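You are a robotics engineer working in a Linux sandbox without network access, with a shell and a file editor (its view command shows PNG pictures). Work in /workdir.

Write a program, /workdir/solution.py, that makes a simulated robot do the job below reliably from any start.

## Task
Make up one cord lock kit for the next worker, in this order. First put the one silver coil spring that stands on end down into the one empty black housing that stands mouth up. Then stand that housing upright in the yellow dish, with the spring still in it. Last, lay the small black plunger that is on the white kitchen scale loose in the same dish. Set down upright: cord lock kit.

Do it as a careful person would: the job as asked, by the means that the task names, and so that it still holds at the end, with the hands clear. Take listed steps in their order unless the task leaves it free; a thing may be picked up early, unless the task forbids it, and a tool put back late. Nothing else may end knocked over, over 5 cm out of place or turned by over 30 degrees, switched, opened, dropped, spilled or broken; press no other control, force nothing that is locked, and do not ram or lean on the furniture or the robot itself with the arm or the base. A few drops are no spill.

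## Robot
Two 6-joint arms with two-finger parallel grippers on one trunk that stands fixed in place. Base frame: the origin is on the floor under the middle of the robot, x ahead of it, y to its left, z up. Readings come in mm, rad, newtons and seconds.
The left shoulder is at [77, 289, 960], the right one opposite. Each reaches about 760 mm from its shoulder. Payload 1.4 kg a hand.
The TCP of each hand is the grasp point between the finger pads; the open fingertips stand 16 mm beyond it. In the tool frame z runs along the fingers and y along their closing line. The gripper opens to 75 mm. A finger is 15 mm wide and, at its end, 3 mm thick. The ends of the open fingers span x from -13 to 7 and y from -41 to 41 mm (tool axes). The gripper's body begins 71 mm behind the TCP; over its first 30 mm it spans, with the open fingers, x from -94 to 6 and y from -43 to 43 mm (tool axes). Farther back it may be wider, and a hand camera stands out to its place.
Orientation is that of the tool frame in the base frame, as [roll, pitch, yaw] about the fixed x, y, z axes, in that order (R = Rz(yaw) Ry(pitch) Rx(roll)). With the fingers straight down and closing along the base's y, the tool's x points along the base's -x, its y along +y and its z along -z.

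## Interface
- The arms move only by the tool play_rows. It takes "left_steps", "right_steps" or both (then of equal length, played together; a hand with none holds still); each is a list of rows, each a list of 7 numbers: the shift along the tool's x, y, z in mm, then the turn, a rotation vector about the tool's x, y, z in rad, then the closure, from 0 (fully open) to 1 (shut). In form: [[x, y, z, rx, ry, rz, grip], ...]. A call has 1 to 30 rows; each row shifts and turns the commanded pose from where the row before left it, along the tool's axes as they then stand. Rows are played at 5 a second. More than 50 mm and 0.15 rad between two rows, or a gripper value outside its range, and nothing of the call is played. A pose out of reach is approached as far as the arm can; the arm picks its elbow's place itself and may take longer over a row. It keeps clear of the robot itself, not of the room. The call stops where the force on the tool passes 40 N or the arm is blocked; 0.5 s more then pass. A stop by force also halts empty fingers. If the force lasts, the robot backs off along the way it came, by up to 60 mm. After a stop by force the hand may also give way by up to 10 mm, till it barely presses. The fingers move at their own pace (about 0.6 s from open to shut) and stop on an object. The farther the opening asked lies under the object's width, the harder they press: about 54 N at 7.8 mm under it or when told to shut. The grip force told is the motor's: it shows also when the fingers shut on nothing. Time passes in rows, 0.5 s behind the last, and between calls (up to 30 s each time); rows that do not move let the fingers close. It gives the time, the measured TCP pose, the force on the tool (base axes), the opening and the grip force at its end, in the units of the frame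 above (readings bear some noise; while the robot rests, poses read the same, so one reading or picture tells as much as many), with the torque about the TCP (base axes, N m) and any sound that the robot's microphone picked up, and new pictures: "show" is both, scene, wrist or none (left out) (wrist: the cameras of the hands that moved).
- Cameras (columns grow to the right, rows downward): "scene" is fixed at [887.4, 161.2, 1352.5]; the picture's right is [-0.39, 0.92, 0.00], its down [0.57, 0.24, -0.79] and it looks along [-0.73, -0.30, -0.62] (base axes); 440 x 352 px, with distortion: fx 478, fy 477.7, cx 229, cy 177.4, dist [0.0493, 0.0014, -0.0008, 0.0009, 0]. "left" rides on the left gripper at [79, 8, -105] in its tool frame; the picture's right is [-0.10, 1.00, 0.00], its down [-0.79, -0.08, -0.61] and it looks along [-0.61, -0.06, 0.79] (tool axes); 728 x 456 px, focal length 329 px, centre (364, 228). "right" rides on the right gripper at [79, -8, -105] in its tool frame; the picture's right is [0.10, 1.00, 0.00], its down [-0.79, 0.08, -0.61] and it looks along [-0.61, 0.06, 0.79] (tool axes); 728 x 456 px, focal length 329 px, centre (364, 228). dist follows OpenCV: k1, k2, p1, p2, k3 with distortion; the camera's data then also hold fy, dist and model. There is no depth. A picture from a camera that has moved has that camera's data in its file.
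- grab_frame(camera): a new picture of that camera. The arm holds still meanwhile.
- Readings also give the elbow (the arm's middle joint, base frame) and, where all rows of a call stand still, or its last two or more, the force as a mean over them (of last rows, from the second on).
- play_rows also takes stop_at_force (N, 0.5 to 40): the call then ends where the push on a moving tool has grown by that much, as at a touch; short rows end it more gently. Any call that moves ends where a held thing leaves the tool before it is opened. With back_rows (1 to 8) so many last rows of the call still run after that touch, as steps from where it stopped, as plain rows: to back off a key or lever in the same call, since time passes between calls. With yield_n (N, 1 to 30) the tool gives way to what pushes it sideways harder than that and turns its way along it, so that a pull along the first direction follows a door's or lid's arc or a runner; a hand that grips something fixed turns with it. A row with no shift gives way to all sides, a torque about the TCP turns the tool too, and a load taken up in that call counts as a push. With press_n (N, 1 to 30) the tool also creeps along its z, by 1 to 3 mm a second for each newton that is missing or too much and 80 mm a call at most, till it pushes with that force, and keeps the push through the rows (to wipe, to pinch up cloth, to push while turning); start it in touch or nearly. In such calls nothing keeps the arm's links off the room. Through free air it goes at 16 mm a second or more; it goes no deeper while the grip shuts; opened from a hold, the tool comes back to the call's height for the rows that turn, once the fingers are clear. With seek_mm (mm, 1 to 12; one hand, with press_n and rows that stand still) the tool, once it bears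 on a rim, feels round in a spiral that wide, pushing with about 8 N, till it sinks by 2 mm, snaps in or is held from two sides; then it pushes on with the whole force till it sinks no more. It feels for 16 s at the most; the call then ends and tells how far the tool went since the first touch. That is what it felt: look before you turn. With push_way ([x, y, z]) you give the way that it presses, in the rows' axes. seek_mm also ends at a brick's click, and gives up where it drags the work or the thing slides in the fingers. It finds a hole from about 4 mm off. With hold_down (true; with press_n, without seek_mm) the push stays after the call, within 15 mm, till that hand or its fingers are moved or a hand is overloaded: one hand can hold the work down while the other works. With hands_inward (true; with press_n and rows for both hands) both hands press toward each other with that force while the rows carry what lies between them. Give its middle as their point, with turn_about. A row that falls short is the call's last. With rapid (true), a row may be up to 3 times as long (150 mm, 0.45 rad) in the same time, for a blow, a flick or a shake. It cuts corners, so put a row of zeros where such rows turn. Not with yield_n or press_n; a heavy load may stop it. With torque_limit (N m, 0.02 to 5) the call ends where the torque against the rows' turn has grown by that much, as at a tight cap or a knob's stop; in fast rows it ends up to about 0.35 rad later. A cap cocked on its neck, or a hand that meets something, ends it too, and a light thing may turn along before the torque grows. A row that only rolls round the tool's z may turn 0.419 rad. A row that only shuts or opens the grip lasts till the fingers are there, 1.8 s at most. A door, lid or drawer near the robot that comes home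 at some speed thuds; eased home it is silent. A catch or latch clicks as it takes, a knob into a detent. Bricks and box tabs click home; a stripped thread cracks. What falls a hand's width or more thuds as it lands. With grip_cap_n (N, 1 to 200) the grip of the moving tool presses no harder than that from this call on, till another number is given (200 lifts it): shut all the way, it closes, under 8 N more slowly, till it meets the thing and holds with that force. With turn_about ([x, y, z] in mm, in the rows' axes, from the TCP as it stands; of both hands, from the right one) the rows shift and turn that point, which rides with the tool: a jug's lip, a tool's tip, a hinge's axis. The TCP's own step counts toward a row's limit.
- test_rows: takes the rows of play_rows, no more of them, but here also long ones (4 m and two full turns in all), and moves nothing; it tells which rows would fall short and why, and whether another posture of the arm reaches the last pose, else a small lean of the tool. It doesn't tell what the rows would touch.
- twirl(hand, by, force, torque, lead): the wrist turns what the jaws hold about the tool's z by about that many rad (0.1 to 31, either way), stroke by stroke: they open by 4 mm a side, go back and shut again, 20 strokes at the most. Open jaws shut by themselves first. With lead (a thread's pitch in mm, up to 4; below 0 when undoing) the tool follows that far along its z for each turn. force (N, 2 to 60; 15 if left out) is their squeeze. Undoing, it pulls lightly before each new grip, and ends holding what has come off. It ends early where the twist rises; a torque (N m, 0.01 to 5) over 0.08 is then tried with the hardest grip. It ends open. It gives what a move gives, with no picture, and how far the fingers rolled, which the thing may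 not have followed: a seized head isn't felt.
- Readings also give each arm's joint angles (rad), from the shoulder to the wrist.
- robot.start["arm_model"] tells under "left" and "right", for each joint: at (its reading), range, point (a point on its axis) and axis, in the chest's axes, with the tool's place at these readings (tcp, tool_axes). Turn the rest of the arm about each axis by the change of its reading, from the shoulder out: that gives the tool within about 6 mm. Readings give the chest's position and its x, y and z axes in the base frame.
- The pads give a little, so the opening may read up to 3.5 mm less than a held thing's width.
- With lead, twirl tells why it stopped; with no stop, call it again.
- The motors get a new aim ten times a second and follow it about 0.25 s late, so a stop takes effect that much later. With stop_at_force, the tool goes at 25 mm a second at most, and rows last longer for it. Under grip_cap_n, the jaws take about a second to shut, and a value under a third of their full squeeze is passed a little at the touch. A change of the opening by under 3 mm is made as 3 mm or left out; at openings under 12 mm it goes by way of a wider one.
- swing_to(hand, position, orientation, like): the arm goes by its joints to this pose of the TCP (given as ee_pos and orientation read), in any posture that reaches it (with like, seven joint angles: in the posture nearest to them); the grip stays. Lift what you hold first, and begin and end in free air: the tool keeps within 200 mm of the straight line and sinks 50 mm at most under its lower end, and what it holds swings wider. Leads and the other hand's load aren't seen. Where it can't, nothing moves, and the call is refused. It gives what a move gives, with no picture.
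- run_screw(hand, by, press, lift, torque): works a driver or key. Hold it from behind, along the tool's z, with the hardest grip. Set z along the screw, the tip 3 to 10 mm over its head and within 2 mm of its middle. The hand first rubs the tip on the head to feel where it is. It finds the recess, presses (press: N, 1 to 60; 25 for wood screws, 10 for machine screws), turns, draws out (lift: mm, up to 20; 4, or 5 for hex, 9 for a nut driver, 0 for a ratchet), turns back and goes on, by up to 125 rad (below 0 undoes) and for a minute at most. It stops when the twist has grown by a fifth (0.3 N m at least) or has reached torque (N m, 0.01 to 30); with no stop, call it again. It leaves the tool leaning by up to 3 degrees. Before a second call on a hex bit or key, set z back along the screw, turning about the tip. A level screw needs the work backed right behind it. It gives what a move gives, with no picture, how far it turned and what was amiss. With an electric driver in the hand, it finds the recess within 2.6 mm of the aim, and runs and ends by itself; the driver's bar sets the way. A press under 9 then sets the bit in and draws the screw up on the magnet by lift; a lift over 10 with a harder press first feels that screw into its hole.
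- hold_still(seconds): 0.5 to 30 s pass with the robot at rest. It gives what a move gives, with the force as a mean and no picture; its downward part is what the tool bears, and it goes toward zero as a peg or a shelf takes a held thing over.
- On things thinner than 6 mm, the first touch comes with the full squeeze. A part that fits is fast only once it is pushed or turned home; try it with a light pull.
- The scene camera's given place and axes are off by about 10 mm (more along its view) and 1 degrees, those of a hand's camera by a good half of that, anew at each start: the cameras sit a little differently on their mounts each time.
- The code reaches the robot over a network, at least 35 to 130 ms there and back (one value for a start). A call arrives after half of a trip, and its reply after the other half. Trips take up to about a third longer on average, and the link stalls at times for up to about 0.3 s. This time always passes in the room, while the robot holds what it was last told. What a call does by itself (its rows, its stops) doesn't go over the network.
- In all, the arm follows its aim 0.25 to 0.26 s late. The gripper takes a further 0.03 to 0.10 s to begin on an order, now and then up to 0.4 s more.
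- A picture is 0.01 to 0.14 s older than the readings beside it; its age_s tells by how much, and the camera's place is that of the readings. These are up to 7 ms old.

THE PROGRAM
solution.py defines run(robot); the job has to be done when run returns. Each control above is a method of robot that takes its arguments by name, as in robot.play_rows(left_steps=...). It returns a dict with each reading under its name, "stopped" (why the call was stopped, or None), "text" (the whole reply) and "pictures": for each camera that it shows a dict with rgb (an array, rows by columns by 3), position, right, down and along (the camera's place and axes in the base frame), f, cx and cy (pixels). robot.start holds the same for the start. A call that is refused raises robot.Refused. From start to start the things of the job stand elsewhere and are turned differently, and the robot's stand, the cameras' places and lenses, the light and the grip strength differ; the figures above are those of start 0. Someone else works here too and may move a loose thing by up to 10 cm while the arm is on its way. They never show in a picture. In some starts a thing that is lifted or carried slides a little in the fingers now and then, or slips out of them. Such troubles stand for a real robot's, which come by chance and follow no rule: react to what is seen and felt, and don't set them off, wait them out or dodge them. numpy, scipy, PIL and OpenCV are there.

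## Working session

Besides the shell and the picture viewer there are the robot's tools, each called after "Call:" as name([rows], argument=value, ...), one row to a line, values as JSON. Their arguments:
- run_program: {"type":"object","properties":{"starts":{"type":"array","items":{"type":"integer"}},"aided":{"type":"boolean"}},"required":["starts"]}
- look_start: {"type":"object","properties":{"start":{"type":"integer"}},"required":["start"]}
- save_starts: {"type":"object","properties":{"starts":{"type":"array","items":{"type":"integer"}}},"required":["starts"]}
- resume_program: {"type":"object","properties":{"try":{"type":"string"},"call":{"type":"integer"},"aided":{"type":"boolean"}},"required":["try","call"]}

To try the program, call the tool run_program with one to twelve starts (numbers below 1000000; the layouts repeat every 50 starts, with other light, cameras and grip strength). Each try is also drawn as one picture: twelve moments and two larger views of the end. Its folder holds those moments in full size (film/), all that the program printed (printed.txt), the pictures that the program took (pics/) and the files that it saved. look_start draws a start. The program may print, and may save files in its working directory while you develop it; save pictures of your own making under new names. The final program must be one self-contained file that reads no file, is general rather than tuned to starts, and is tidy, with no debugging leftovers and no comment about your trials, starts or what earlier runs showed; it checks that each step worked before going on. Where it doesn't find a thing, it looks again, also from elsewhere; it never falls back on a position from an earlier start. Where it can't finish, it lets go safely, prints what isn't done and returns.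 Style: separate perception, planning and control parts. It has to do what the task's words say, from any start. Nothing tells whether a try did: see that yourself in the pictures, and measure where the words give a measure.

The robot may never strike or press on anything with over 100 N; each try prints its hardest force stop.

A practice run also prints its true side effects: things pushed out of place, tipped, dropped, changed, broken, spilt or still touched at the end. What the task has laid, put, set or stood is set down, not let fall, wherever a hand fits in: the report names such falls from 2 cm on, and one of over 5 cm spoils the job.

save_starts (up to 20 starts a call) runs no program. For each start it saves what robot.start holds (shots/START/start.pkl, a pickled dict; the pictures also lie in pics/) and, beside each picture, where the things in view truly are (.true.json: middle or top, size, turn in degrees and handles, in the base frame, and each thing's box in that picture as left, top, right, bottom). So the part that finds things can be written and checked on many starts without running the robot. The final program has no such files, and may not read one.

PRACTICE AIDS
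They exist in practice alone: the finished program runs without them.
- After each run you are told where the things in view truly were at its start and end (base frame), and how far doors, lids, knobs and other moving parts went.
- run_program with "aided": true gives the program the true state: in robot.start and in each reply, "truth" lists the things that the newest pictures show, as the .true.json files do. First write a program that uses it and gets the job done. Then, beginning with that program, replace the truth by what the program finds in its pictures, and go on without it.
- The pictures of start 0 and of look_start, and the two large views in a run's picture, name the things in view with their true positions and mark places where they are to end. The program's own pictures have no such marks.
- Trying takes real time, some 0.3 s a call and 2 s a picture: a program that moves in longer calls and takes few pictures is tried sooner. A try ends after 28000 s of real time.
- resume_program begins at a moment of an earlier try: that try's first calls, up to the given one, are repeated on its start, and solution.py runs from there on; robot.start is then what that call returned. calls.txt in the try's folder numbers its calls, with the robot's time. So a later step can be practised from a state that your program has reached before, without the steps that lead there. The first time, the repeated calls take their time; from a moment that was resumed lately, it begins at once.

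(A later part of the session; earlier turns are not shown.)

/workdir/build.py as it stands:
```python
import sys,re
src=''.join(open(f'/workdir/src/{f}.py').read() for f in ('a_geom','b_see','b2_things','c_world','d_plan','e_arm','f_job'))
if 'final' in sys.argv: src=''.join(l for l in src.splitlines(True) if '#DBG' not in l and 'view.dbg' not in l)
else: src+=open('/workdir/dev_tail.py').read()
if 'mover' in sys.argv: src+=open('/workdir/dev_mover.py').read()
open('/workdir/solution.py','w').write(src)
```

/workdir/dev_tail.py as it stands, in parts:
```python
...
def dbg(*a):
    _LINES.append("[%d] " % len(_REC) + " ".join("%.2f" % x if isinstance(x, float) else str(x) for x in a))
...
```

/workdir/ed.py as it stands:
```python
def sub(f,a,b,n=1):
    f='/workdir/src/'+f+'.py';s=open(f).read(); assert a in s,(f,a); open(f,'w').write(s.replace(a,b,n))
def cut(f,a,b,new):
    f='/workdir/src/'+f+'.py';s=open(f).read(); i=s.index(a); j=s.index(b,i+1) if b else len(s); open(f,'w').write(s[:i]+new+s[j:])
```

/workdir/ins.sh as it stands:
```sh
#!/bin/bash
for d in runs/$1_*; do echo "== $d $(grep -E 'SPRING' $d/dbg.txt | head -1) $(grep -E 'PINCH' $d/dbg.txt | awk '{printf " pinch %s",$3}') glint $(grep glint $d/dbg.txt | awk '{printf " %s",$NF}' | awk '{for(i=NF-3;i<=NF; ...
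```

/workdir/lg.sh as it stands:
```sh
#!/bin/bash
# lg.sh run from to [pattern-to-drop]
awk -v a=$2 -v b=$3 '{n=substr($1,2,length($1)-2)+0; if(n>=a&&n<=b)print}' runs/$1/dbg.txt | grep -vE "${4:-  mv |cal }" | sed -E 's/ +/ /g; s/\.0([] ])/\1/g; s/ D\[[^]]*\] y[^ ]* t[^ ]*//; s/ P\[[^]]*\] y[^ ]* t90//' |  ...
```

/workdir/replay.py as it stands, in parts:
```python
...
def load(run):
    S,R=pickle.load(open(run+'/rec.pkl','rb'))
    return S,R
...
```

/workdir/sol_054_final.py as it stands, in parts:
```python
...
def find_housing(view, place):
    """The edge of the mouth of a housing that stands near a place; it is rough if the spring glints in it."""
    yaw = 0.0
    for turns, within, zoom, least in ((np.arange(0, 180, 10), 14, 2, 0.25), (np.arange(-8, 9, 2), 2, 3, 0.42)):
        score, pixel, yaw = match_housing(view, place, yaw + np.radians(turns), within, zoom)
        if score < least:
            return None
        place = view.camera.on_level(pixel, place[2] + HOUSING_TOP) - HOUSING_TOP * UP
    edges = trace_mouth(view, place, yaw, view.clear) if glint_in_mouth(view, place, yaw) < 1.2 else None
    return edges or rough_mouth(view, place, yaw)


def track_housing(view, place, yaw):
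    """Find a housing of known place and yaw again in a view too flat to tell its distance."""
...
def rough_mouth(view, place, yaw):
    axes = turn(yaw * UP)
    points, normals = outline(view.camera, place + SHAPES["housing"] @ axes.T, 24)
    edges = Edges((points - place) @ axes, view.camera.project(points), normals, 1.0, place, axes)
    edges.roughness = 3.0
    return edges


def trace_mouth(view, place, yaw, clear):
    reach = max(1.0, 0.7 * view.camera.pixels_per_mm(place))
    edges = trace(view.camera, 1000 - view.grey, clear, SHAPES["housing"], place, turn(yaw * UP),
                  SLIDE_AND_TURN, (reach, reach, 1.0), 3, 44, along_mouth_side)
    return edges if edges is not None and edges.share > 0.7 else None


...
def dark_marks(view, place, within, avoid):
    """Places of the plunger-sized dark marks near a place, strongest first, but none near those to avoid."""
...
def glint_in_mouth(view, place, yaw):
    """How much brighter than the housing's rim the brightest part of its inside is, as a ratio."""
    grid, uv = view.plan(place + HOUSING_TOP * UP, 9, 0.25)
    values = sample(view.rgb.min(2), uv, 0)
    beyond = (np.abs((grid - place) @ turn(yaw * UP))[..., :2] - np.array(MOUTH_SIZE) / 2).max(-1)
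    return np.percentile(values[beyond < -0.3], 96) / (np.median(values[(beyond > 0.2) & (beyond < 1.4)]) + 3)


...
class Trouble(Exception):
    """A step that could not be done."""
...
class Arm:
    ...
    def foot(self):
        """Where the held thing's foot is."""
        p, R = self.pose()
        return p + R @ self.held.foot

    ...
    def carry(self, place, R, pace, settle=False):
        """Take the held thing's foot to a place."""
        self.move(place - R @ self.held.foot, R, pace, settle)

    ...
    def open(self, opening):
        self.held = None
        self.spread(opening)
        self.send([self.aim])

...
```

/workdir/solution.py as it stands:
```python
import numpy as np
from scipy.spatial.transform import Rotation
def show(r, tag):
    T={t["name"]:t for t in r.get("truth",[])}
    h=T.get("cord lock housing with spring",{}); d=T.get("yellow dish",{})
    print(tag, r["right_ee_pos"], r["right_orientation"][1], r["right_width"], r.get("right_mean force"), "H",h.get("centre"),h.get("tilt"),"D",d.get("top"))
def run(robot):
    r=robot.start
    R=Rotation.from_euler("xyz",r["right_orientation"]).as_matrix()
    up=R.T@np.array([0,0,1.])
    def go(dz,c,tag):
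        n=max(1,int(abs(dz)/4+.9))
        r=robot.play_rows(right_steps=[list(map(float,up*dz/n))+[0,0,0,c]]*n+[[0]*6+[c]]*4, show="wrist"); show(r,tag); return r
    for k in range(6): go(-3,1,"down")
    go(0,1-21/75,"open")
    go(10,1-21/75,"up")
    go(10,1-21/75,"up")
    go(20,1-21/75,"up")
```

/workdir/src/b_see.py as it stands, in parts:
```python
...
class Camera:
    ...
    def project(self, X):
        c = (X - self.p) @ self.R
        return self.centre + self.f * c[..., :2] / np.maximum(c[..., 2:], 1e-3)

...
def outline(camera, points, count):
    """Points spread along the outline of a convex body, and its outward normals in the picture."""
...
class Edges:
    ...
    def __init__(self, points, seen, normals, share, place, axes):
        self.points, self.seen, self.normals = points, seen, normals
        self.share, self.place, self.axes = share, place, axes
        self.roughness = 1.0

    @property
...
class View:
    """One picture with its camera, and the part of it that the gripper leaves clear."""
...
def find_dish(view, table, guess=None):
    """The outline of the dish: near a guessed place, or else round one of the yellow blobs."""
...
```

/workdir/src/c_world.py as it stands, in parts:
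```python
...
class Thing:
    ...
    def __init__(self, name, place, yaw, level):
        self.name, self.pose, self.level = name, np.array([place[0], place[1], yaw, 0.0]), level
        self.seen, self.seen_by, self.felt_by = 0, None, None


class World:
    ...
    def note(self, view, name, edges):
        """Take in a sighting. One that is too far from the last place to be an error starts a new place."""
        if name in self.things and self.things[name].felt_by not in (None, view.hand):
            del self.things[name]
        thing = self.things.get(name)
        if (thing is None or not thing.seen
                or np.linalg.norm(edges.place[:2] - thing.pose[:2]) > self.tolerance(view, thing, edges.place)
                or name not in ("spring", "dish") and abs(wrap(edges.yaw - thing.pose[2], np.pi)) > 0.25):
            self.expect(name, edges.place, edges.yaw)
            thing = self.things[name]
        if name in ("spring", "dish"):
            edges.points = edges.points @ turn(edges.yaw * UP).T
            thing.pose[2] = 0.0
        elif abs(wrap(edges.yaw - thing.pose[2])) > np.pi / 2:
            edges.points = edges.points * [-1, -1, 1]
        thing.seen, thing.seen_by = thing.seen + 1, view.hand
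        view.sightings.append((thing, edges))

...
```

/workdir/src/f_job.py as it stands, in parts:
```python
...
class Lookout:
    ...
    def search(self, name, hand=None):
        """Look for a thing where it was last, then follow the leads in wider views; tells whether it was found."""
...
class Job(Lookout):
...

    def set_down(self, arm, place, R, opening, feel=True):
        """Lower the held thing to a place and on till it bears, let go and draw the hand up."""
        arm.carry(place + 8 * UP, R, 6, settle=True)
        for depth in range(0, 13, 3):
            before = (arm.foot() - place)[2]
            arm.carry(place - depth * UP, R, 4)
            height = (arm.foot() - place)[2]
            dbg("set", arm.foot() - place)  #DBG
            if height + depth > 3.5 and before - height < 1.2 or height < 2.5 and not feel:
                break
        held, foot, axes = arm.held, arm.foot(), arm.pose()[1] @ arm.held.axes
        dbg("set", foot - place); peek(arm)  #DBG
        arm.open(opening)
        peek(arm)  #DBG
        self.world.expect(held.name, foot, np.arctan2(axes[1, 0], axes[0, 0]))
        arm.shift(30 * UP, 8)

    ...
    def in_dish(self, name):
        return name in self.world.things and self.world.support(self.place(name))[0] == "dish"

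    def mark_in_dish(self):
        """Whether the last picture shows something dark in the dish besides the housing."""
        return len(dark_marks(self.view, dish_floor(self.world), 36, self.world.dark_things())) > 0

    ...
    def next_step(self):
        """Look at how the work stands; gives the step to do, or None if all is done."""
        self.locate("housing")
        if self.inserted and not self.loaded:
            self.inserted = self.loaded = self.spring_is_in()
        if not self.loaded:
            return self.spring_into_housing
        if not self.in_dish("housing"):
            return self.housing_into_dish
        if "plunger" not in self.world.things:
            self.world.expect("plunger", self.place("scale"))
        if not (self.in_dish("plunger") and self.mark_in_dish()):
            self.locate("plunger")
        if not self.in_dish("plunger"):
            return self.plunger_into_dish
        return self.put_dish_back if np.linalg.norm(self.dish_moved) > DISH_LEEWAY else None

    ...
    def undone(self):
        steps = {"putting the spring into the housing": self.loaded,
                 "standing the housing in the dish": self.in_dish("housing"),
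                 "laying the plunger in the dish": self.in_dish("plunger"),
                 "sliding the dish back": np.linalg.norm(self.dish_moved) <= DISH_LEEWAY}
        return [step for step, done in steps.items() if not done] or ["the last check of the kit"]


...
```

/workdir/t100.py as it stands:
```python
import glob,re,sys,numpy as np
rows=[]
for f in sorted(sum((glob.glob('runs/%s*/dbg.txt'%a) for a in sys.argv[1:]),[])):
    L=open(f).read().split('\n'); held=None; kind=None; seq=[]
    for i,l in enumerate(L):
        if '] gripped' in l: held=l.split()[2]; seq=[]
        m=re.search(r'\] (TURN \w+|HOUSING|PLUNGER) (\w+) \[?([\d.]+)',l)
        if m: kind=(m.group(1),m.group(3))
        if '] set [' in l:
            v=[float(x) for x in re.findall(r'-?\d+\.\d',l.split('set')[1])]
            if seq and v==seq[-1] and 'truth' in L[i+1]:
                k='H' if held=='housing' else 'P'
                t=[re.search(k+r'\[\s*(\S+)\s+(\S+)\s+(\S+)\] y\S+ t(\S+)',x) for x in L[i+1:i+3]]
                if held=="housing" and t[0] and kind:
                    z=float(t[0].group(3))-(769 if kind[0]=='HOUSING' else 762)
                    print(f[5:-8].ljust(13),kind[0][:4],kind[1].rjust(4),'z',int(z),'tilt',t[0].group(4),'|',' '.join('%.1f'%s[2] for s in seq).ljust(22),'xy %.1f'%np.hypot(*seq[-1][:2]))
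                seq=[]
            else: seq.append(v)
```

Call:
resume_program(try="054_start548", call=279, aided=true)

```text
start 548: the program ran to its end; ended at 631 s after 10 calls; force stops 0; side effects: yellow dish was pushed out of place; picture: runs/057_start548/film.png
truly, at the start (base frame, mm): coil spring middle [469.0, -61.0, 758.0], turned -159.0 degrees; housing pocket top [480.0, -19.0, 752.0], turned -7.0 degrees; cord lock housing with spring middle [480.0, -19.0, 762.0], turned -7.0 degrees; yellow dish top [782.0, -37.0, 757.0], turned -177.0 degrees; cord lock plunger middle [585.0, 120.0, 771.0], turned 90.0 degrees; kitchen scale middle [619.0, 150.0, 759.0], turned 90.0 degrees; kitchen scale tare button middle [705.0, 205.0, 769.0], slid to -0.0 (shut 0.0, open 2.0)
truly, at the end (base frame, mm): housing pocket top [699.0, -88.0, 759.0], turned 17.0 degrees; cord lock housing with spring middle [699.0, -88.0, 769.0], turned 17.0 degrees; yellow dish top [695.0, -70.0, 757.0], turned -176.0 degrees; cord lock plunger middle [585.0, 120.0, 771.0], turned 90.0 degrees; yellow parts dish middle [695.0, -70.0, 769.0], turned -176.0 degrees; hand brush middle [919.0, -140.0, 789.0], turned -180.0 degrees; kitchen scale middle [619.0, 150.0, 759.0], turned 90.0 degrees; white parts dish middle [880.0, 120.0, 769.0], turned 90.0 degrees; kitchen scale tare button middle [705.0, 205.0, 769.0], slid to -0.0 (shut 0.0, open 2.0); green drinking bottle middle [819.0, 300.0, 849.0], turned 90.0 degrees; bottle cap middle [819.0, 300.0, 940.0], turned 90.0 degrees
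truly, parts that move: kitchen scale tare button slides from 0 (shut) to 2 (open) mm: -0 at the start, -0 to -0 on the way, -0 at the end
down [687.9, -86.0, 796.3] 0.827 11.2 [2.14, 0.65, 1.42] H [696.0, -87.0, 771.0] 1 D [695.0, -67.0, 757.0]
down [688.1, -85.5, 794.5] 0.831 11.2 [3.18, 0.73, 1.5] H [697.0, -86.0, 769.0] 1 D [696.0, -67.0, 757.0]
down [688.5, -85.3, 794.3] 0.833 11.2 [0.23, -0.19, 2.04] H [697.0, -86.0, 769.0] 1 D [696.0, -67.0, 757.0]
down [688.6, -85.7, 794.0] 0.834 11.2 [-3.13, -1.33, 2.55] H [698.0, -86.0, 769.0] 1 D [696.0, -67.0, 757.0]
down [690.4, -85.1, 793.9] 0.845 11.2 [-2.41, -0.99, 2.92] H [699.0, -85.0, 769.0] 2 D [696.0, -67.0, 757.0]
down [691.8, -84.2, 793.7] 0.852 11.2 [-3.18, -1.6, 3.73] H [701.0, -85.0, 769.0] 2 D [696.0, -67.0, 757.0]
open [690.5, -84.6, 789.7] 0.845 21.2 [-3.76, -1.58, 2.61] H [701.0, -85.0, 769.0] 0 D [696.0, -67.0, 757.0]
up [688.5, -85.5, 787.7] 0.832 21.2 [4.97, 1.45, 0.07] H [701.0, -85.0, 769.0] 1 D [696.0, -67.0, 757.0]
up [685.7, -86.7, 788.7] 0.815 21.2 [-1.64, -0.56, -1.23] H [700.0, -86.0, 769.0] 0 D [695.0, -68.0, 757.0]
up [682.0, -87.8, 800.6] 0.796 21.2 [-1.12, -0.49, -2.06] H [699.0, -88.0, 769.0] 0 D [695.0, -70.0, 757.0]
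```

```bash
cd /workdir; python build.py; cat > t101.py <<'E'
import json,sys,cv2,numpy as np,glob,re
import solution as S
def view(run,k):
    f=glob.glob(f'runs/{run}/pics/{k:03d}_*.png')[0]
    p=json.load(open(f[:-3]+'json')); p['rgb']=cv2.imread(f)[:,:,::-1]
    return S.View(p)
ims=[]
for k in (329,331,333,401,403,442,444,462,464,466):
    v=view('054_start548',k)
    d=S.find_dish(v,750)
    m=S.dark_marks(v,d.place+12*S.UP,45,[])
    best=None
    for p in m[:2]:
        p=np.r_[p[:2],757.]
        e=S.find_housing(v,p)
        if e is not None and (best is None or v.dbg>best[0]): best=(v.dbg,e)
        sc=v.dbg
    print(k,best and (round(best[0],2),round(np.degrees(best[1].yaw)),best[1].roughness,S.glint_in_mouth(v,best[1].place,best[1].yaw)),sc)
    if best:
        e=best[1]; c=v.camera.project(e.place+12*S.UP).astype(int); w=30;K=5
        im=cv2.resize((255*(v.rgb[c[1]-w:c[1]+w,c[0]-w:c[0]+w,::-1]/255.)**.6).astype(np.uint8),None,fx=K,fy=K,interpolation=cv2.INTER_CUBIC)
        for sh in (S.HOUSING_BODY,S.SHAPES['housing']):
            pts,_=S.outline(v.camera,e.place+sh@e.axes.T,40)
            for q in (v.camera.project(pts)-c+w)*K: cv2.circle(im,tuple(q.astype(int)),1,(0,0,255),-1)
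        ims.append(im)
while len(ims)%5: ims.append(0*ims[0])
cv2.imwrite('m.png',np.vstack([np.hstack(ims[i:i+5]) for i in range(0,len(ims),5)]))
E
python t101.py; python - <<'E'
import glob,re,numpy as np
sc=[]
for f in glob.glob('/workdir/runs/0[45]*/dbg.txt'):
    on=False;s=[]
    for l in open(f):
        if '] HOUSING' in l: on=1
        if on==1 and '] set [' in l: on=2
        if on==2 and 'see housing' in l:
            m=re.search(r'\] -?\d+ ([\d.]+) glint ([\d.]+)',l)
            s.append(float(m.group(1)) if m else -float(l.split()[-1]))
    if s: print(f[14:-8],s)
E
```

```text
329 (0.55, 34, 3.0, 1.8270459) 0.5450350642204285
331 (0.52, 24, 3.0, 1.9019147) 0.5241907238960266
333 (0.45, 38, 3.0, 1.3644112) 0.44656968116760254
401 (0.53, 38, 3.0, 1.5870113) 0.5276788473129272
403 (0.52, 30, 3.0, 2.1521409) 0.5190204381942749
442 (0.53, 36, 3.0, 1.9445341) 0.5288859009742737
444 (0.52, 30, 3.0, 2.1606658) 0.5200353860855103
462 (0.52, 36, 3.0, 1.8874993) 0.5246075987815857
464 (0.43, 64, 3.0, 1.6343827) 0.433011919260025
466 (0.49, 38, 3.0, 1.3070059) 0.20572087168693542
042_start272 [0.76, 0.67, 0.78, 0.73, 0.68]
041_start201 [0.67, 0.72, 0.67, 0.71, 0.74]
042_start260 [0.74, 0.75, 0.75, 0.8, 0.75]
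040_start217 [0.69, 0.76, 0.77, 0.77, 0.75]
053_start400 [0.7, 0.8, 0.7, 0.75, 0.8]
043_start5 [0.77, 0.72, 0.76, 0.67, 0.77, 0.75, 0.78, 0.75, 0.72]
044_start28 [0.75, 0.76, 0.74, 0.77, 0.69]
044_start32 [0.83, 0.59, 0.54, 0.79, 0.79, 0.78, 0.82, 0.82, 0.78, 0.78, 0.79, 0.75]
053_start421 [0.77, 0.7, 0.71, 0.77, 0.68]
041_start232 [0.78, 0.78, 0.76, 0.79, 0.72]
044_start1 [0.81, 0.79, 0.7, 0.83, 0.79]
044_start34 [0.51, 0.74, 0.68, 0.77, 0.79, 0.73, 0.76, 0.78, 0.74, 0.75, 0.72, 0.78]
044_start20 [-0.07, 0.7, 0.72, 0.67, 0.75, 0.76, 0.73, 0.81, 0.77, 0.78, 0.77, 0.81, 0.82]
052_start438 [0.8, 0.76, 0.78, 0.81, 0.77]
045_start356 [0.72, 0.72, 0.72, 0.74, 0.68]
042_start278 [0.82, 0.74, 0.7, 0.82, 0.74]
044_start23 [0.76, 0.71, 0.65, 0.76, 0.75, 0.74, 0.73]
053_start404 [0.75, 0.71, 0.7, 0.77, 0.7]
053_start411 [0.71, 0.72, 0.74, 0.75, 0.7]
041_start214 [0.76, 0.76, 0.8, 0.78, 0.74]
053_start407 [0.72, 0.69, 0.71, 0.66, 0.68]
041_start277 [0.64, 0.67, 0.66, 0.69, 0.63]
040_start228 [0.76, 0.77, 0.75, 0.65, 0.74, 0.69]
045_start363 [0.77, 0.74, 0.72, 0.74, 0.74]
041_start259 [0.79, 0.75, 0.78, 0.77, 0.71]
045_start354 [0.74, 0.76, 0.76, 0.77, 0.71]
045_start357 [0.68, 0.66, 0.73, 0.67, 0.6]
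042_start309 [0.73, 0.69, 0.63, 0.75, 0.65, 0.72, 0.63]
043_start19 [0.77, 0.76, 0.73, 0.81, 0.76]
053_start413 [0.77, 0.77, 0.71, 0.79, 0.75]
040_start216 [0.72, 0.74, 0.7, 0.76, 0.72]
045_start361 [0.61, 0.67, 0.68, 0.6, 0.65]
051_start409 [0.76, 0.75, 0.7, 0.73, 0.74, 0.79, 0.78, 0.79]
040_start222 [0.82, 0.69, 0.77, 0.81, 0.69]
052_start448 [0.73, 0.7, 0.71, 0.74, 0.7, 0.75, 0.71, 0.78, 0.54, 0.78]
052_start436 [0.78, 0.83, 0.75, 0.84, 0.82]
041_start206 [0.69, 0.7, 0.61, 0.7, 0.63]
052_start414 [0.77, 0.72, 0.75, 0.78, 0.74, 0.78, 0.72]
040_start227 [0.81, 0.68, 0.68, 0.72, 0.68]
044_start15 [0.73, 0.54, 0.52, 0.76, 0.8, 0.76, 0.82, 0.76, 0.83, 0.75, 0.81, 0.69]
045_start367 [0.68, 0.76, 0.72, 0.76, 0.78]
040_start210 [0.78, 0.77, 0.74, 0.77, 0.72]
045_start381 [0.74, 0.75, 0.72, 0.78, 0.74]
042_start316 [0.79, 0.76, 0.74, 0.78, 0.75]
042_start281 [0.75, 0.74, 0.72, 0.79, 0.76]
043_start2 [0.72, 0.74, 0.82, 0.8, 0.76, 0.76, 0.76]
042_start327 [0.72, 0.67, 0.68, 0.74, 0.68, 0.7, 0.65]
052_start425 [0.84, 0.76, 0.69, 0.82, 0.8, 0.84, 0.79]
045_start375 [0.84, 0.78, 0.79, 0.87, 0.73]
051_start417 [0.7, 0.76, 0.66, 0.69, 0.75]
043_start20 [-0.06, 0.71, 0.64, 0.63, 0.74, 0.71, 0.74, 0.78, 0.77]
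052_start416 [0.74, 0.67, 0.65, 0.72, 0.64]
042_start264 [0.76, 0.77, 0.76, 0.75, 0.79, 0.75, 0.76]
051_start148 [0.75, 0.76, 0.73, 0.76, 0.76, 0.74, 0.73, 0.77, 0.62, 0.78]
043_start13 [-0.06, -0.06, 0.75, 0.65, 0.67, 0.71, 0.78, 0.71, 0.8, 0.79]
053_start418 [0.83, 0.78, 0.81, 0.85, 0.78]
052_start443 [0.72, 0.7, 0.7, 0.69, 0.68, 0.69, 0.67, 0.7]
053_start406 [0.73, 0.7, 0.66, 0.79, 0.66]
044_start8 [0.8, 0.76, 0.72, 0.78, 0.76, 0.81, 0.8, 0.8, 0.75]
041_start266 [0.78, 0.72, 0.79, 0.73, 0.72]
051_start98 [0.71, 0.76, 0.72, 0.74, 0.75, 0.74, 0.71, 0.77, 0.58, 0.76]
052_start449 [0.8, 0.75, 0.73, 0.79, 0.75]
041_start264 [0.76, 0.7, 0.76, 0.76, 0.74]
040_start209 [0.7, 0.67, 0.76, 0.69, 0.7]
043_start3 [0.78, 0.66, 0.62, 0.7, 0.83, 0.7, 0.74, 0.7]
043_start10 [0.84, 0.72, 0.56, 0.79, 0.81, 0.75, 0.8, 0.78]
```

View /workdir/m.png

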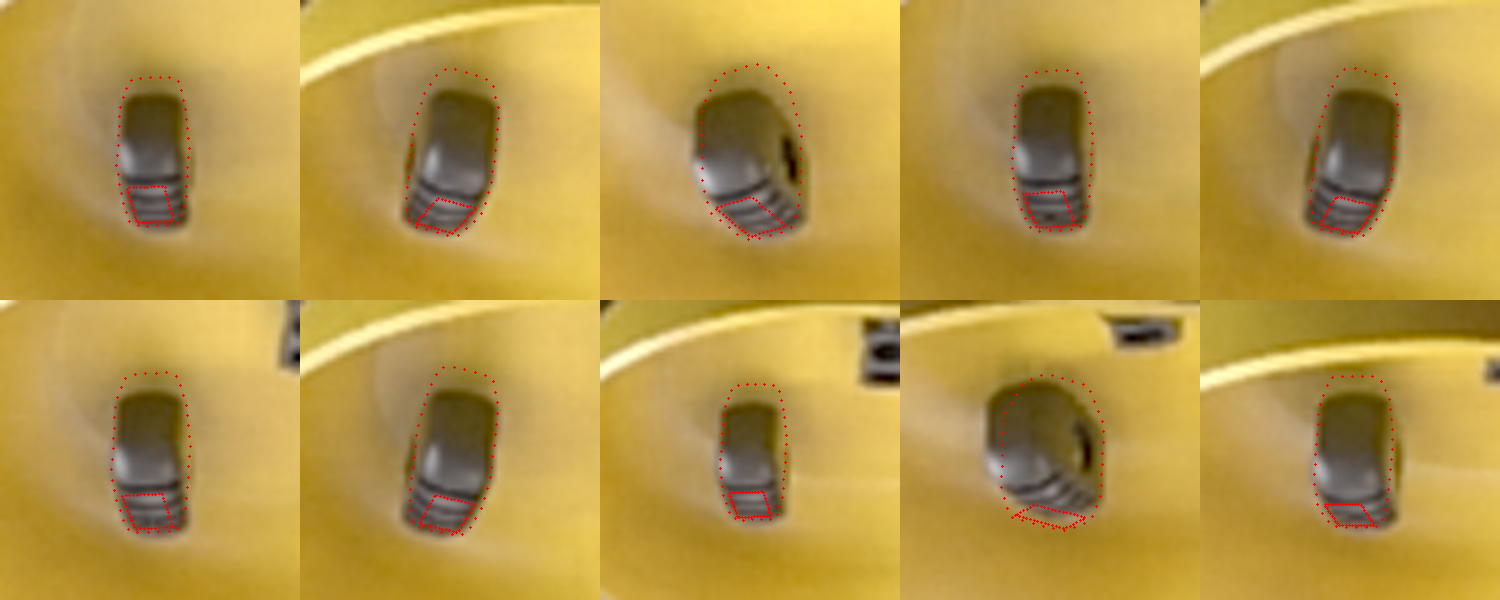

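```bash
cd /workdir; python - <<'E'
from ed import *
cut('f_job','    def set_down(self','        held, foot, axes = arm.held','''    def set_down(self, arm, place, R, opening, feel=True):
        """Lower the held thing to a place and, with feel, on till it bears; let go and draw the hand up.

        Friction alone can stall the hand for one step, so it takes two to tell that the thing bears.
        """
        arm.carry(place + 8 * UP, R, 6, settle=True)
        heights = [np.inf, np.inf]
        for depth in range(0, 16, 3):
            arm.carry(place - depth * UP, R, 4)
            heights.append((arm.foot() - place)[2])
            dbg("set", arm.foot() - place)  #DBG
            if heights[-3] - heights[-1] < 1.8 or heights[-1] < 2.5 and not feel:
                break
''')
sub('b2_things','''    edges = trace_mouth(view, place, yaw, view.clear) if glint_in_mouth(view, place, yaw) < 1.2 else None
    return edges or rough_mouth(view, place, yaw)
''','''    edges = trace_mouth(view, place, yaw, view.clear) if glint_in_mouth(view, place, yaw) < 1.2 else None
    edges = edges or rough_mouth(view, place, yaw)
    edges.likeness = score
    return edges
''')
sub('b_see','''        self.roughness = 1.0
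''','''        self.roughness, self.likeness = 1.0, 0.0
''')
sub('c_world','''        self.seen, self.seen_by, self.felt_by = 0, None, None
''','''        self.seen, self.seen_by, self.felt_by, self.likeness = 0, None, None, 0.0
''')
sub('c_world','''        thing.seen, thing.seen_by = thing.seen + 1, view.hand
''','''        thing.seen, thing.seen_by, thing.likeness = thing.seen + 1, view.hand, max(thing.likeness, edges.likeness)
''')
sub('f_job','''    def mark_in_dish(self):''','''    def stands_in_dish(self):
        """Whether the housing is in the dish and has clearly shown the outline of an upright one against it."""
        return self.in_dish("housing") and self.world.things["housing"].likeness > 0.58

    def mark_in_dish(self):''')
sub('f_job','''            return self.housing_into_dish
        if "plunger"''','''            return self.housing_into_dish
        if not self.stands_in_dish():
            raise Trouble("the housing does not look upright")
        if "plunger"''')
sub('f_job','''"standing the housing in the dish": self.in_dish("housing"),''','''"standing the housing in the dish": self.stands_in_dish(),''')
E
grep -n "def set_down" -A26 src/f_job.py; python build.py; python -c "import solution"
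```

```text
304:    def set_down(self, arm, place, R, opening, feel=True):
305-        """Lower the held thing to a place and, with feel, on till it bears; let go and draw the hand up.
306-
307-        Friction alone can stall the hand for one step, so it takes two to tell that the thing bears.
308-        """
309-        arm.carry(place + 8 * UP, R, 6, settle=True)
310-        heights = [np.inf, np.inf]
311-        for depth in range(0, 16, 3):
312-            arm.carry(place - depth * UP, R, 4)
313-            heights.append((arm.foot() - place)[2])
314-            dbg("set", arm.foot() - place)  #DBG
315-            if heights[-3] - heights[-1] < 1.8 or heights[-1] < 2.5 and not feel:
316-                break
317-        held, foot, axes = arm.held, arm.foot(), arm.pose()[1] @ arm.held.axes
318-        dbg("set", foot - place); peek(arm)  #DBG
319-        arm.open(opening)
320-        peek(arm)  #DBG
321-        self.world.expect(held.name, foot, np.arctan2(axes[1, 0], axes[0, 0]))
322-        arm.shift(30 * UP, 8)
323-
324-    def line_up(self, name, hand, spot=None):
325-        """Put a thing on a spot, or where it is, with its long side pointing along that hand's arm."""
326-        place = self.place(name)
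327-        holders = nearest_hands(self.world, place) if name == "plunger" else sorted(HANDS, key=lambda h: h != hand)
328-        plan = plan_turn(self.world, holders, name, hand, place if spot is None else spot)
329-        if plan is None:
330-            raise Trouble(f"the {name} is out of reach")
```

Call:
run_program(starts=[598,648,516,517,543,512,533,545], aided=true)

```text
start 598: the program ran to its end; ended at 879 s after 436 calls; force stops 0; side effects: none; picture: runs/058_start598/film.png
truly, at the start (base frame, mm): coil spring middle [469.0, -61.0, 758.0], turned -159.0 degrees; housing pocket top [480.0, -19.0, 752.0], turned -7.0 degrees; cord lock housing with spring middle [480.0, -19.0, 762.0], turned -7.0 degrees; yellow dish top [782.0, -37.0, 757.0], turned -177.0 degrees; cord lock plunger middle [585.0, 120.0, 771.0], turned 90.0 degrees; kitchen scale middle [619.0, 150.0, 759.0], turned 90.0 degrees
truly, at the end (base frame, mm): housing pocket top [755.0, -53.0, 759.0], turned 25.0 degrees; cord lock housing with spring middle [755.0, -53.0, 769.0], turned 25.0 degrees; yellow dish top [760.0, -34.0, 757.0], turned -168.0 degrees; cord lock plunger middle [744.0, -24.0, 760.0], turned 113.0 degrees
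truly, parts that move: kitchen scale tare button slides from 0 (shut) to 2 (open) mm: -0 at the start, -0 to -0 on the way, -0 at the end; cord lock button slides from 0 (shut) to 4 (open) mm: -0 at the start, -0 to -0 on the way, -0 at the end

start 648: the program ran to its end; ended at 773 s after 398 calls; force stops 0; side effects: none; picture: runs/058_start648/film.png
truly, at the start (base frame, mm): coil spring middle [469.0, -61.0, 758.0], turned -159.0 degrees; housing pocket top [480.0, -19.0, 752.0], turned -7.0 degrees; cord lock housing with spring middle [480.0, -19.0, 762.0], turned -7.0 degrees; yellow dish top [782.0, -37.0, 757.0], turned -177.0 degrees; cord lock plunger middle [585.0, 120.0, 771.0], turned 90.0 degrees; kitchen scale middle [619.0, 150.0, 759.0], turned 90.0 degrees
truly, at the end (base frame, mm): housing pocket top [755.0, -55.0, 759.0], turned 21.0 degrees; cord lock housing with spring middle [755.0, -55.0, 769.0], turned 21.0 degrees; yellow dish top [757.0, -37.0, 757.0], turned -172.0 degrees; cord lock plunger middle [746.0, -23.0, 760.0], turned 111.0 degrees
truly, parts that move: kitchen scale tare button slides from 0 (shut) to 2 (open) mm: -0 at the start, -0 to -0 on the way, -0 at the end

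start 516: the program ran to its end; ended at 695 s after 312 calls; force stops 0; side effects: none; picture: runs/058_start516/film.png
truly, at the start (base frame, mm): coil spring middle [426.0, -119.0, 758.0], turned -59.0 degrees; housing pocket top [559.0, -20.0, 752.0], turned 90.0 degrees; cord lock housing with spring middle [559.0, -20.0, 762.0], turned 90.0 degrees; yellow dish top [702.0, -33.0, 757.0], turned -79.0 degrees; cord lock plunger middle [545.0, 120.0, 771.0], turned 90.0 degrees; kitchen scale middle [579.0, 150.0, 759.0], turned 90.0 degrees; kitchen scale tare button middle [665.0, 205.0, 769.0], slid to -0.0 (shut 0.0, open 2.0)
truly, at the end (base frame, mm): housing pocket top [666.0, -61.0, 759.0], turned 22.0 degrees; cord lock housing with spring middle [666.0, -61.0, 769.0], turned 22.0 degrees; yellow dish top [669.0, -43.0, 757.0], turned -73.0 degrees; cord lock plunger middle [661.0, -26.0, 760.0], turned 63.0 degrees; kitchen scale middle [579.0, 150.0, 759.0], turned 90.0 degrees
truly, parts that move: kitchen scale tare button slides from 0 (shut) to 2 (open) mm: -0 at the start, -0 to -0 on the way, -0 at the end; cord lock button slides from 0 (shut) to 4 (open) mm: -0 at the start, -0 to -0 on the way, -0 at the end
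266 the plunger is no longer where it was

start 517: the program ran to its end; ended at 557 s after 268 calls; force stops 0; side effects: none; picture: runs/058_start517/film.png
truly, at the start (base frame, mm): coil spring middle [429.0, -93.0, 758.0], turned -10.0 degrees; housing pocket top [431.0, -64.0, 752.0], turned 102.0 degrees; cord lock housing with spring middle [431.0, -64.0, 762.0], turned 102.0 degrees; yellow dish top [727.0, 67.0, 757.0], turned 101.0 degrees; cord lock plunger middle [458.0, 170.0, 771.0], turned 90.0 degrees; kitchen scale middle [492.0, 200.0, 759.0], turned 90.0 degrees; kitchen scale tare button middle [578.0, 255.0, 769.0], slid to -0.0 (shut 0.0, open 2.0); bottle cap middle [692.0, 350.0, 940.0], turned 90.0 degrees
truly, at the end (base frame, mm): housing pocket top [680.0, 70.0, 759.0], turned -19.0 degrees; cord lock housing with spring middle [680.0, 70.0, 769.0], turned -19.0 degrees; yellow dish top [696.0, 79.0, 757.0], turned 103.0 degrees; cord lock plunger middle [692.0, 100.0, 760.0], turned 69.0 degrees; kitchen scale middle [492.0, 200.0, 759.0], turned 90.0 degrees; kitchen scale tare button middle [578.0, 255.0, 769.0], slid to -0.0 (shut 0.0, open 2.0); bottle cap middle [692.0, 350.0, 940.0], turned 90.0 degrees; green drinking bottle middle [692.0, 350.0, 849.0], turned 90.0 degrees
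truly, parts that move: kitchen scale tare button slides from 0 (shut) to 2 (open) mm: -0 at the start, -0 to -0 on the way, -0 at the end

start 543: the program ran to its end; ended at 671 s after 311 calls; force stops 0; side effects: none; picture: runs/058_start543/film.png
truly, at the start (base frame, mm): coil spring middle [371.0, -100.0, 758.0], turned 168.0 degrees; housing pocket top [560.0, -20.0, 752.0], turned 90.0 degrees; cord lock housing with spring middle [560.0, -20.0, 762.0], turned 90.0 degrees; yellow dish top [715.0, -36.0, 757.0], turned 2.0 degrees; cord lock plunger middle [546.0, 120.0, 771.0], turned 90.0 degrees; kitchen scale middle [580.0, 150.0, 759.0], turned 90.0 degrees; kitchen scale tare button middle [666.0, 205.0, 769.0], slid to -0.0 (shut 0.0, open 2.0); yellow parts dish middle [715.0, -36.0, 769.0], turned 2.0 degrees
truly, at the end (base frame, mm): housing pocket top [680.0, -64.0, 759.0], turned 21.0 degrees; cord lock housing with spring middle [680.0, -64.0, 769.0], turned 21.0 degrees; yellow dish top [680.0, -47.0, 757.0], turned 7.0 degrees; cord lock plunger middle [666.0, -33.0, 760.0], turned 109.0 degrees
truly, parts that move: kitchen scale tare button slides from 0 (shut) to 2 (open) mm: -0 at the start, -0 to -0 on the way, -0 at the end

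start 512: the program ran to its end; ended at 472 s after 219 calls; force stops 0; side effects: none; picture: runs/058_start512/film.png
truly, at the start (base frame, mm): coil spring middle [417.0, -170.0, 758.0], turned 151.0 degrees; housing pocket top [412.0, -116.0, 752.0], turned -42.0 degrees; cord lock housing with spring middle [412.0, -116.0, 762.0], turned -42.0 degrees; yellow dish top [549.0, -117.0, 757.0], turned -77.0 degrees; cord lock plunger middle [366.0, 30.0, 771.0], turned 90.0 degrees; kitchen scale middle [400.0, 60.0, 759.0], turned 90.0 degrees; kitchen scale tare button middle [486.0, 115.0, 769.0], slid to -0.0 (shut 0.0, open 2.0); bottle cap middle [600.0, 210.0, 940.0], turned 90.0 degrees; green drinking bottle middle [600.0, 210.0, 849.0], turned 90.0 degrees; yellow parts dish middle [549.0, -117.0, 769.0], turned -77.0 degrees; hand brush middle [700.0, -230.0, 789.0], turned 180.0 degrees
truly, at the end (base frame, mm): coil spring middle [547.0, -133.0, 768.0], turned 155.0 degrees; housing pocket top [546.0, -134.0, 759.0], turned 21.0 degrees; cord lock housing with spring middle [546.0, -134.0, 769.0], turned 21.0 degrees; yellow dish top [549.0, -117.0, 757.0], turned -77.0 degrees; cord lock plunger middle [541.0, -105.0, 760.0], turned 105.0 degrees; bottle cap middle [600.0, 210.0, 940.0], turned 90.0 degrees; green drinking bottle middle [600.0, 210.0, 849.0], turned 90.0 degrees; kitchen scale tare button middle [486.0, 115.0, 769.0], slid to -0.0 (shut 0.0, open 2.0); kitchen scale middle [400.0, 60.0, 759.0], turned 90.0 degrees; cord lock plunger middle [630.0, 509.0, 753.0], turned 169.0 degrees; cord lock housing middle [640.0, 490.0, 756.0], turned 119.0 degrees; yellow parts dish middle [549.0, -117.0, 769.0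], turned -77.0 degrees
truly, parts that move: kitchen scale tare button slides from 0 (shut) to 2 (open) mm: -0 at the start, -0 to -0 on the way, -0 at the end

start 533: the program ran to its end; ended at 486 s after 224 calls; force stops 0; side effects: none; picture: runs/058_start533/film.png
truly, at the start (base frame, mm): coil spring middle [421.0, -12.0, 758.0], turned 149.0 degrees; housing pocket top [296.0, -68.0, 752.0], turned -103.0 degrees; cord lock housing with spring middle [296.0, -68.0, 762.0], turned -103.0 degrees; yellow dish top [462.0, -132.0, 757.0], turned 128.0 degrees; cord lock plunger middle [366.0, 127.0, 771.0], turned 90.0 degrees; kitchen scale middle [400.0, 157.0, 759.0], turned 90.0 degrees; yellow parts dish middle [462.0, -132.0, 769.0], turned 128.0 degrees; kitchen scale tare button middle [486.0, 212.0, 769.0], slid to -0.0 (shut 0.0, open 2.0); bottle cap middle [600.0, 307.0, 940.0], turned 90.0 degrees; green drinking bottle middle [600.0, 307.0, 849.0], turned 90.0 degrees; hand brush middle [700.0, -133.0, 789.0], turned 180.0 degrees
truly, at the end (base frame, mm): coil spring middle [464.0, -146.0, 768.0], turned 80.0 degrees; housing pocket top [463.0, -146.0, 759.0], turned -158.0 degrees; cord lock housing with spring middle [463.0, -146.0, 769.0], turned -158.0 degrees; yellow dish top [462.0, -132.0, 757.0], turned 128.0 degrees; cord lock plunger middle [459.0, -114.0, 760.0], turned 93.0 degrees; bottle cap middle [600.0, 307.0, 940.0], turned 90.0 degrees; kitchen scale middle [400.0, 157.0, 759.0], turned 90.0 degrees; kitchen scale tare button middle [486.0, 212.0, 769.0], slid to -0.0 (shut 0.0, open 2.0); yellow parts dish middle [462.0, -132.0, 769.0], turned 128.0 degrees
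truly, parts that move: kitchen scale tare button slides from 0 (shut) to 2 (open) mm: -0 at the start, -0 to -0 on the way, -0 at the end

start 545: the program ran to its end; ended at 490 s after 225 calls; force stops 0; side effects: none; picture: runs/058_start545/film.png
truly, at the start (base frame, mm): coil spring middle [393.0, -4.0, 758.0], turned -134.0 degrees; housing pocket top [342.0, -13.0, 752.0], turned 72.0 degrees; cord lock housing with spring middle [342.0, -13.0, 762.0], turned 72.0 degrees; yellow dish top [485.0, -75.0, 757.0], turned -80.0 degrees; cord lock plunger middle [409.0, 120.0, 771.0], turned 90.0 degrees; kitchen scale middle [443.0, 150.0, 759.0], turned 90.0 degrees; kitchen scale tare button middle [529.0, 205.0, 769.0], slid to -0.0 (shut 0.0, open 2.0); yellow parts dish middle [485.0, -75.0, 769.0], turned -80.0 degrees; bottle cap middle [643.0, 300.0, 940.0], turned 90.0 degrees; green drinking bottle middle [643.0, 300.0, 849.0], turned 90.0 degrees; hand brush middle [743.0, -140.0, 789.0], turned 180.0 degrees
truly, at the end (base frame, mm): coil spring middle [488.0, -91.0, 768.0], turned -152.0 degrees; housing pocket top [488.0, -91.0, 759.0], turned 28.0 degrees; cord lock housing with spring middle [488.0, -91.0, 769.0], turned 28.0 degrees; yellow dish top [485.0, -75.0, 757.0], turned -80.0 degrees; cord lock plunger middle [468.0, -70.0, 760.0], turned 117.0 degrees; kitchen scale middle [443.0, 150.0, 759.0], turned 90.0 degrees; bottle cap middle [643.0, 300.0, 940.0], turned 90.0 degrees; kitchen scale tare button middle [529.0, 205.0, 769.0], slid to -0.0 (shut 0.0, open 2.0); cord lock housing middle [615.0, 527.0, 756.0], turned 79.0 degrees; cord lock plunger middle [606.0, 555.0, 753.0], turned 119.0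 degrees; cord lock plunger middle [630.0, 509.0, 753.0], turned 169.0 degrees; yellow parts dish middle [485.0, -75.0, 769.0], turned -80.0 degrees; cord lock housing middle [640.0, 490.0, 756.0], turned 119.0 degrees; cord lock plunger middle [608.0, 576.0, 755.0], turned 146.0 degrees; cord lock plunger middle [624.0, 551.0, 759.0], turned -11.0 degrees; cord lock plunger middle [624.0, 551.0, 753.0], turned -74.0 degrees
truly, parts that move: kitchen scale tare button slides from 0 (shut) to 2 (open) mm: -0 at the start, -0 to -0 on the way, -0 at the end
```

```bash
cd /workdir; python t100.py 058; ./ins.sh 058 | cut -c1-200; ./lg.sh 058_start516 250 290 | cut -c1-150
```

```text
058_start512  TURN 0.00 z 0 tilt 1 | 2.6 -0.1 -0.2 -0.5     xy 0.5
058_start512  HOUS 12.0 z 0 tilt 0 | 2.9 -0.6 -2.7 -3.0 -3.1 xy 0.6
058_start516  TURN 45.00 z 0 tilt 1 | -0.4 -0.8 -0.8         xy 5.2
058_start516  HOUS 45.0 z 0 tilt 1 | 3.4 3.5 3.6            xy 4.0
058_start517  TURN 0.00 z 0 tilt 1 | -0.3 -0.7 -1.1         xy 0.6
058_start517  HOUS 42.0 z 0 tilt 2 | 3.4 0.8 -1.1 -1.4 -1.3 xy 6.2
058_start533  TURN 0.00 z 0 tilt 0 | -0.2 -0.3 -0.4         xy 0.7
058_start533  TURN 0.00 z 7 tilt 1 | 0.6 -1.2 -1.4 -1.6     xy 1.4
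058_start543  TURN 45.00 z 0 tilt 1 | -1.0 -1.8 -2.1         xy 2.7
058_start543  HOUS 45.0 z 0 tilt 1 | 1.9 2.4 1.7            xy 5.2
058_start545  TURN 0.00 z 0 tilt 0 | 1.6 -1.0 -1.0 -1.3     xy 1.0
058_start545  TURN 0.00 z 7 tilt 1 | 0.9 -0.6 -0.8          xy 0.6
058_start598  TURN 9.00 z 0 tilt 1 | 3.2 3.4 2.8            xy 4.4
058_start598  HOUS 42.0 z 1 tilt 0 | -0.4 0.3 1.1           xy 4.1
058_start648  TURN 9.00 z 0 tilt 1 | 3.5 3.2 2.6            xy 3.2
058_start648  HOUS 45.0 z 0 tilt 2 | 3.5 1.6 0.9 1.1        xy 6.0
== runs/058_start512 [65] SPRING right [0.0 0.0]  pinch 0.00 glint  2.33 3.63 1.82 1.65
[100] aim [-1.3 -0.1 4.8] :: 4.50F:-1.8/3.3 5.80T:0.7/6.0 5.80T:-1.1/4.3 5.80T:-2.5/6.8 5.80T:1.5/4.1 5.80T:0.1/6.0
== runs/058_start516 [65] SPRING right [ 0.0 -0.1]  pinch 0.00 glint  1.45 0.89 1.23 1.21
[105] aim [-1.5 -0.1 4.7] :: 4.50F:-1.3/4.6 5.80T:-0.7/6.4 5.80T:-0.3/6.3
== runs/058_start517 [60] SPRING right [0.0 0.7]  pinch 0.00 glint  1.99 3.09 4.04 0.70
[100] aim [-1.2 -0.2 5.1] :: 4.50F:0.2/3.1 5.80T:0.4/5.9
== runs/058_start533 [62] SPRING right [ 0.0 -0.1]  pinch 0.00 glint  1.78 2.68 3.10 2.33
[100] aim [-1.2 -0.2 7.0] :: 4.50F:-1.6/0.8
[114] aim [ 0.6 -0.2 5.8] :: 4.50F:-0.9/5.3 5.80T:-1.8/7.5 5.80T:0.1/5.4
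== runs/058_start543 [64] SPRING right [0.0 0.3]  pinch 0.00 glint  0.56 0.66 0.47 0.64
[107] aim [ 0.5 -0.0 7.3] :: 4.50F:-0.7/3.5 5.80T:-0.3/6.2
== runs/058_start545 [61] SPRING right [ 0.0 -0.1]  pinch 0.00 glint  1.58 3.38 2.60 1.28
[112] aim [-0.4 0.1 6.4] :: 4.50F:-0.5/3.3 5.80T:0.8/5.0 5.80T:0.6/5.5
== runs/058_start598 [75] SPRING right [ 0.0 -0.6]  pinch 0.00 glint  1.90 1.42 0.71 0.70
[118] aim [-0.7 0.1 5.0] :: 4.50F:0.1/3.5 5.80T:0.0/6.0
== runs/058_start648 [68] SPRING right [0.0 0.3]  pinch 0.00 glint  1.87 0.80 0.89 0.64
[107] aim [ 0.3 -0.0 7.5] :: 4.50F:1.0/3.8 5.80T:-0.9/6.8 5.80T:0.6/4.7
[251] see plunger [-55.8 -3 -0] -179 0.36
[253] see plunger [ 0.5 -0.4 -0] -178 0.41
[255] see plunger [0.5 2.5 0] -179 0.46
[255] PLUNGER left 12.00 23.00
[257] see plunger [-0.9 -1.4 -0] -178 0.33
[259] see plunger [-0.2 1.3 -0] -178 0.34
[261] see plunger [ 0.7 -0.1 -0] -179 0.28
[263] feel plunger -0.03 [ 5.8 -2.1 4.5]
[264] see plunger [-1.1 -0.1 -0] -172 0.47
[264] felt 1.07 750.40 [-0.5 -0.4 1]
[266] see plunger [ 0 -0.4 -0] 19 0.47
[266] TROUBLE the plunger is no longer where it was
[267] truth H[666 -61 769] y22 t0
[272] see housing [-1.8 1.4 0] 24 0.68 glint 1.45
[274] see housing [ 2 -1.6 0] 15 0.71 glint 0.89
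[277] see plunger [ 0.7 -0.6 -0] -178 0.44
[279] see plunger [ 1.4 -0.7 -0] -178 0.42
[281] see plunger [ 0.7 2.7 -0] -178 0.48
[281] PLUNGER left 12.00 23.00
[283] see plunger [-1.5 -1.1 -0] -178 0.37
[286] see plunger [ 0.5 0 -0] -178 0.34
[288] see plunger [ 0.5 1 -0] -178 0.32
[290] see plunger [-0.9 0.3 -0] -177 0.48
[290] take plunger miss [-0 0.2 -0.3]
```

```bash
cd /workdir; for r in 598 543 648; do grep -A70 "\] HOUSING" runs/058_start$r/dbg.txt | grep -B2 -A3 "\] set " | sed -E 's/ +/ /g' | cut -c1-190; echo; done; grep -A30 "PINCH" runs/058_start543/dbg.txt | grep -v " mv " | cut -c1-150 | head -30; cat runs/058_start543/printed.txt
```

```text
[289] mv r 7 True lag [-0.6 -7.7 5.0 -2.0 0.6 -0.2] miss [0.4 1.3 0.3]
[290] mv r 3 False lag [-1.8 8.7 0.2 0.2 2.8 -0.8] miss [-0.6 0.5 -0.4]
[290] set [-0.6 0.3 -0.4]
[291] mv r 1 False lag [-1.4 8.4 -0.6 1.2 1.7 -0.6] miss [1.2 0.2 3.2]
[291] set [1.2 0.6 0.3]
[292] mv r 2 False lag [-1.9 8.8 8.5 -9.8 1.9 0.8] miss [3.8 0.2 7.0]
[292] set [3.8 1.6 1.1]
[292] set [3.8 1.6 1.1]
[293] truth D[691.0 -68.0 757.0] y-173.0 tNone S[686.0 -86.0 769.0] y160.0 t0 H[685.0 -86.0 770.0] y20.0 t0 P[585.0 120.0 771.0] y90.0 t90
[295] truth D[691.0 -68.0 757.0] y-173.0 tNone S[686.0 -86.0 768.0] y160.0 t0 H[685.0 -87.0 769.0] y20.0 t0 P[585.0 120.0 771.0] y90.0 t90
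[296] mv r 4 False lag [ -1.5 -20.3 -5.8 9.3 1.0 0.8] miss [ 0.6 -0.3 -0.6]

[185] mv r 7 True lag [ 0.1 -0.4 -10.2 2.7 -1.9 -2.2] miss [-0.7 0.0 -1.6]
[186] mv r 2 False lag [ 1.4 19.8 -9.1 -0.2 -4.0 -0.1] miss [-0.3 0.2 1.9]
[186] set [-0.3 0.2 1.9]
[187] mv r 2 False lag [ 1.6 17.8 -13.0 4.6 -3.0 0.8] miss [ 3.1 -0.2 5.3]
[187] set [3.3 0.9 2.4]
[188] mv r 3 False lag [ 0.2 21.8 -3.6 15.0 -4.7 -0.9] miss [ 4.7 -0.0 7.5]
[188] set [4.9 1.8 1.7]
[188] set [4.9 1.8 1.7]
[189] truth D[680.0 -47.0 757.0] y7.0 tNone S[678.0 -64.0 768.0] y157.0 t1 H[679.0 -64.0 769.0] y21.0 t1 P[608.0 576.0 755.0] y146.0 t90
[191] truth D[680.0 -47.0 757.0] y7.0 tNone S[678.0 -64.0 768.0] y157.0 t0 H[680.0 -64.0 769.0] y21.0 t0 P[608.0 576.0 755.0] y146.0 t90
[192] mv r 4 False lag [ 1.2 -7.6 -29.3 21.9 -2.4 0.4] miss [-0.0 -0.0 -1.0]

[253] mv r 7 True lag [-2.3 0.8 -1.9 -7.7 -5.1 -0.5] miss [-0.7 -0.4 0.3]
[254] mv r 3 False lag [ -3.0 16.9 8.7 -18.3 -3.2 -1.9] miss [0.1 0.0 3.5]
[254] set [0.1 0.0 3.5]
[255] mv r 2 False lag [ -3.2 16.1 13.6 -20.5 -2.3 -1.9] miss [0.9 0.7 4.6]
[255] set [0.7 1.0 1.6]
[256] mv r 2 False lag [ -4.8 21.0 8.6 -13.4 -3.3 -1.8] miss [ 1.9 -0.6 6.8]
[256] set [2.2 0.0 0.9]
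[257] mv r 3 False lag [-5.3 23.7 4.4 7.2 -4.0 5.3] miss [ 5.4 -0.7 9.8]
[257] set [5.9 1.2 1.1]
[257] set [5.9 1.2 1.1]
[258] truth D[699.0 -61.0 757.0] y-172.0 tNone S[699.0 -78.0 768.0] y165.0 t2 H[698.0 -79.0 769.0] y21.0 t2 P[585.0 120.0 771.0] y90.0 t90
[260] truth D[699.0 -61.0 757.0] y-172.0 tNone S[699.0 -78.0 768.0] y165.0 t0 H[698.0 -79.0 769.0] y21.0 t0 P[585.0 120.0 771.0] y90.0 t90
[261] mv r 4 False lag [ -3.6 -15.0 -1.7 -3.0 -1.8 0.3] miss [ 0.7 -0.8 0.7]

[125] PINCH 0.00 26.77
[126]     truth D[715.0 -36.0 757.0] y2.0 tNone S[421.0 -58.0 761.0] y170.0 t0 H[422.0 -57.0 762.0] y33.0 t0 P[624.0 551.0 753.0] y-74.0 t90
[130] see housing [-1.2  0.0  0.0] 30 0.74 glint 1.68
[132] see housing [-0.5  1.3  0.0] 34 0.59 glint 2.22
[134] see housing [ 0.8 -1.1  0.0] 32 0.73 glint 2.11
[136] see dish [19.9  0.3  0.0] 0 0
[138] see dish [-0.1 -1.4 -0.8] 0 0
[138] PULL right [-31.8 -12.1   0.0] 33.00
[140] see dish [-1.5  0.8  0.8] 0 0
[142] see dish [-0.6 -0.2  1.1] 0 0
[144] see dish [-0.3 -0.3 -0.1] 0 0
[145]     truth D[715.0 -36.0 757.0] y2.0 tNone S[421.0 -58.0 761.0] y170.0 t0 H[422.0 -57.0 762.0] y33.0 t0 P[608.0 576.0 755.0] y146.0 t90
[147]     truth D[712.0 -32.0 757.0] y7.0 tNone S[421.0 -58.0 761.0] y170.0 t0 H[422.0 -57.0 762.0] y33.0 t0 P[608.0 576.0 755.0] y146.0 t90
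[147] 8.20
[149]     truth D[680.0 -47.0 757.0] y7.0 tNone S[421.0 -58.0 761.0] y170.0 t0 H[422.0 -57.0 762.0] y33.0 t0 P[608.0 576.0 755.0] y146.0 t90
[154] see dish [-3.5 -0.3 -0.4] 0 0
[156] see dish [-1.0 -0.1  0.6] 0 0
```

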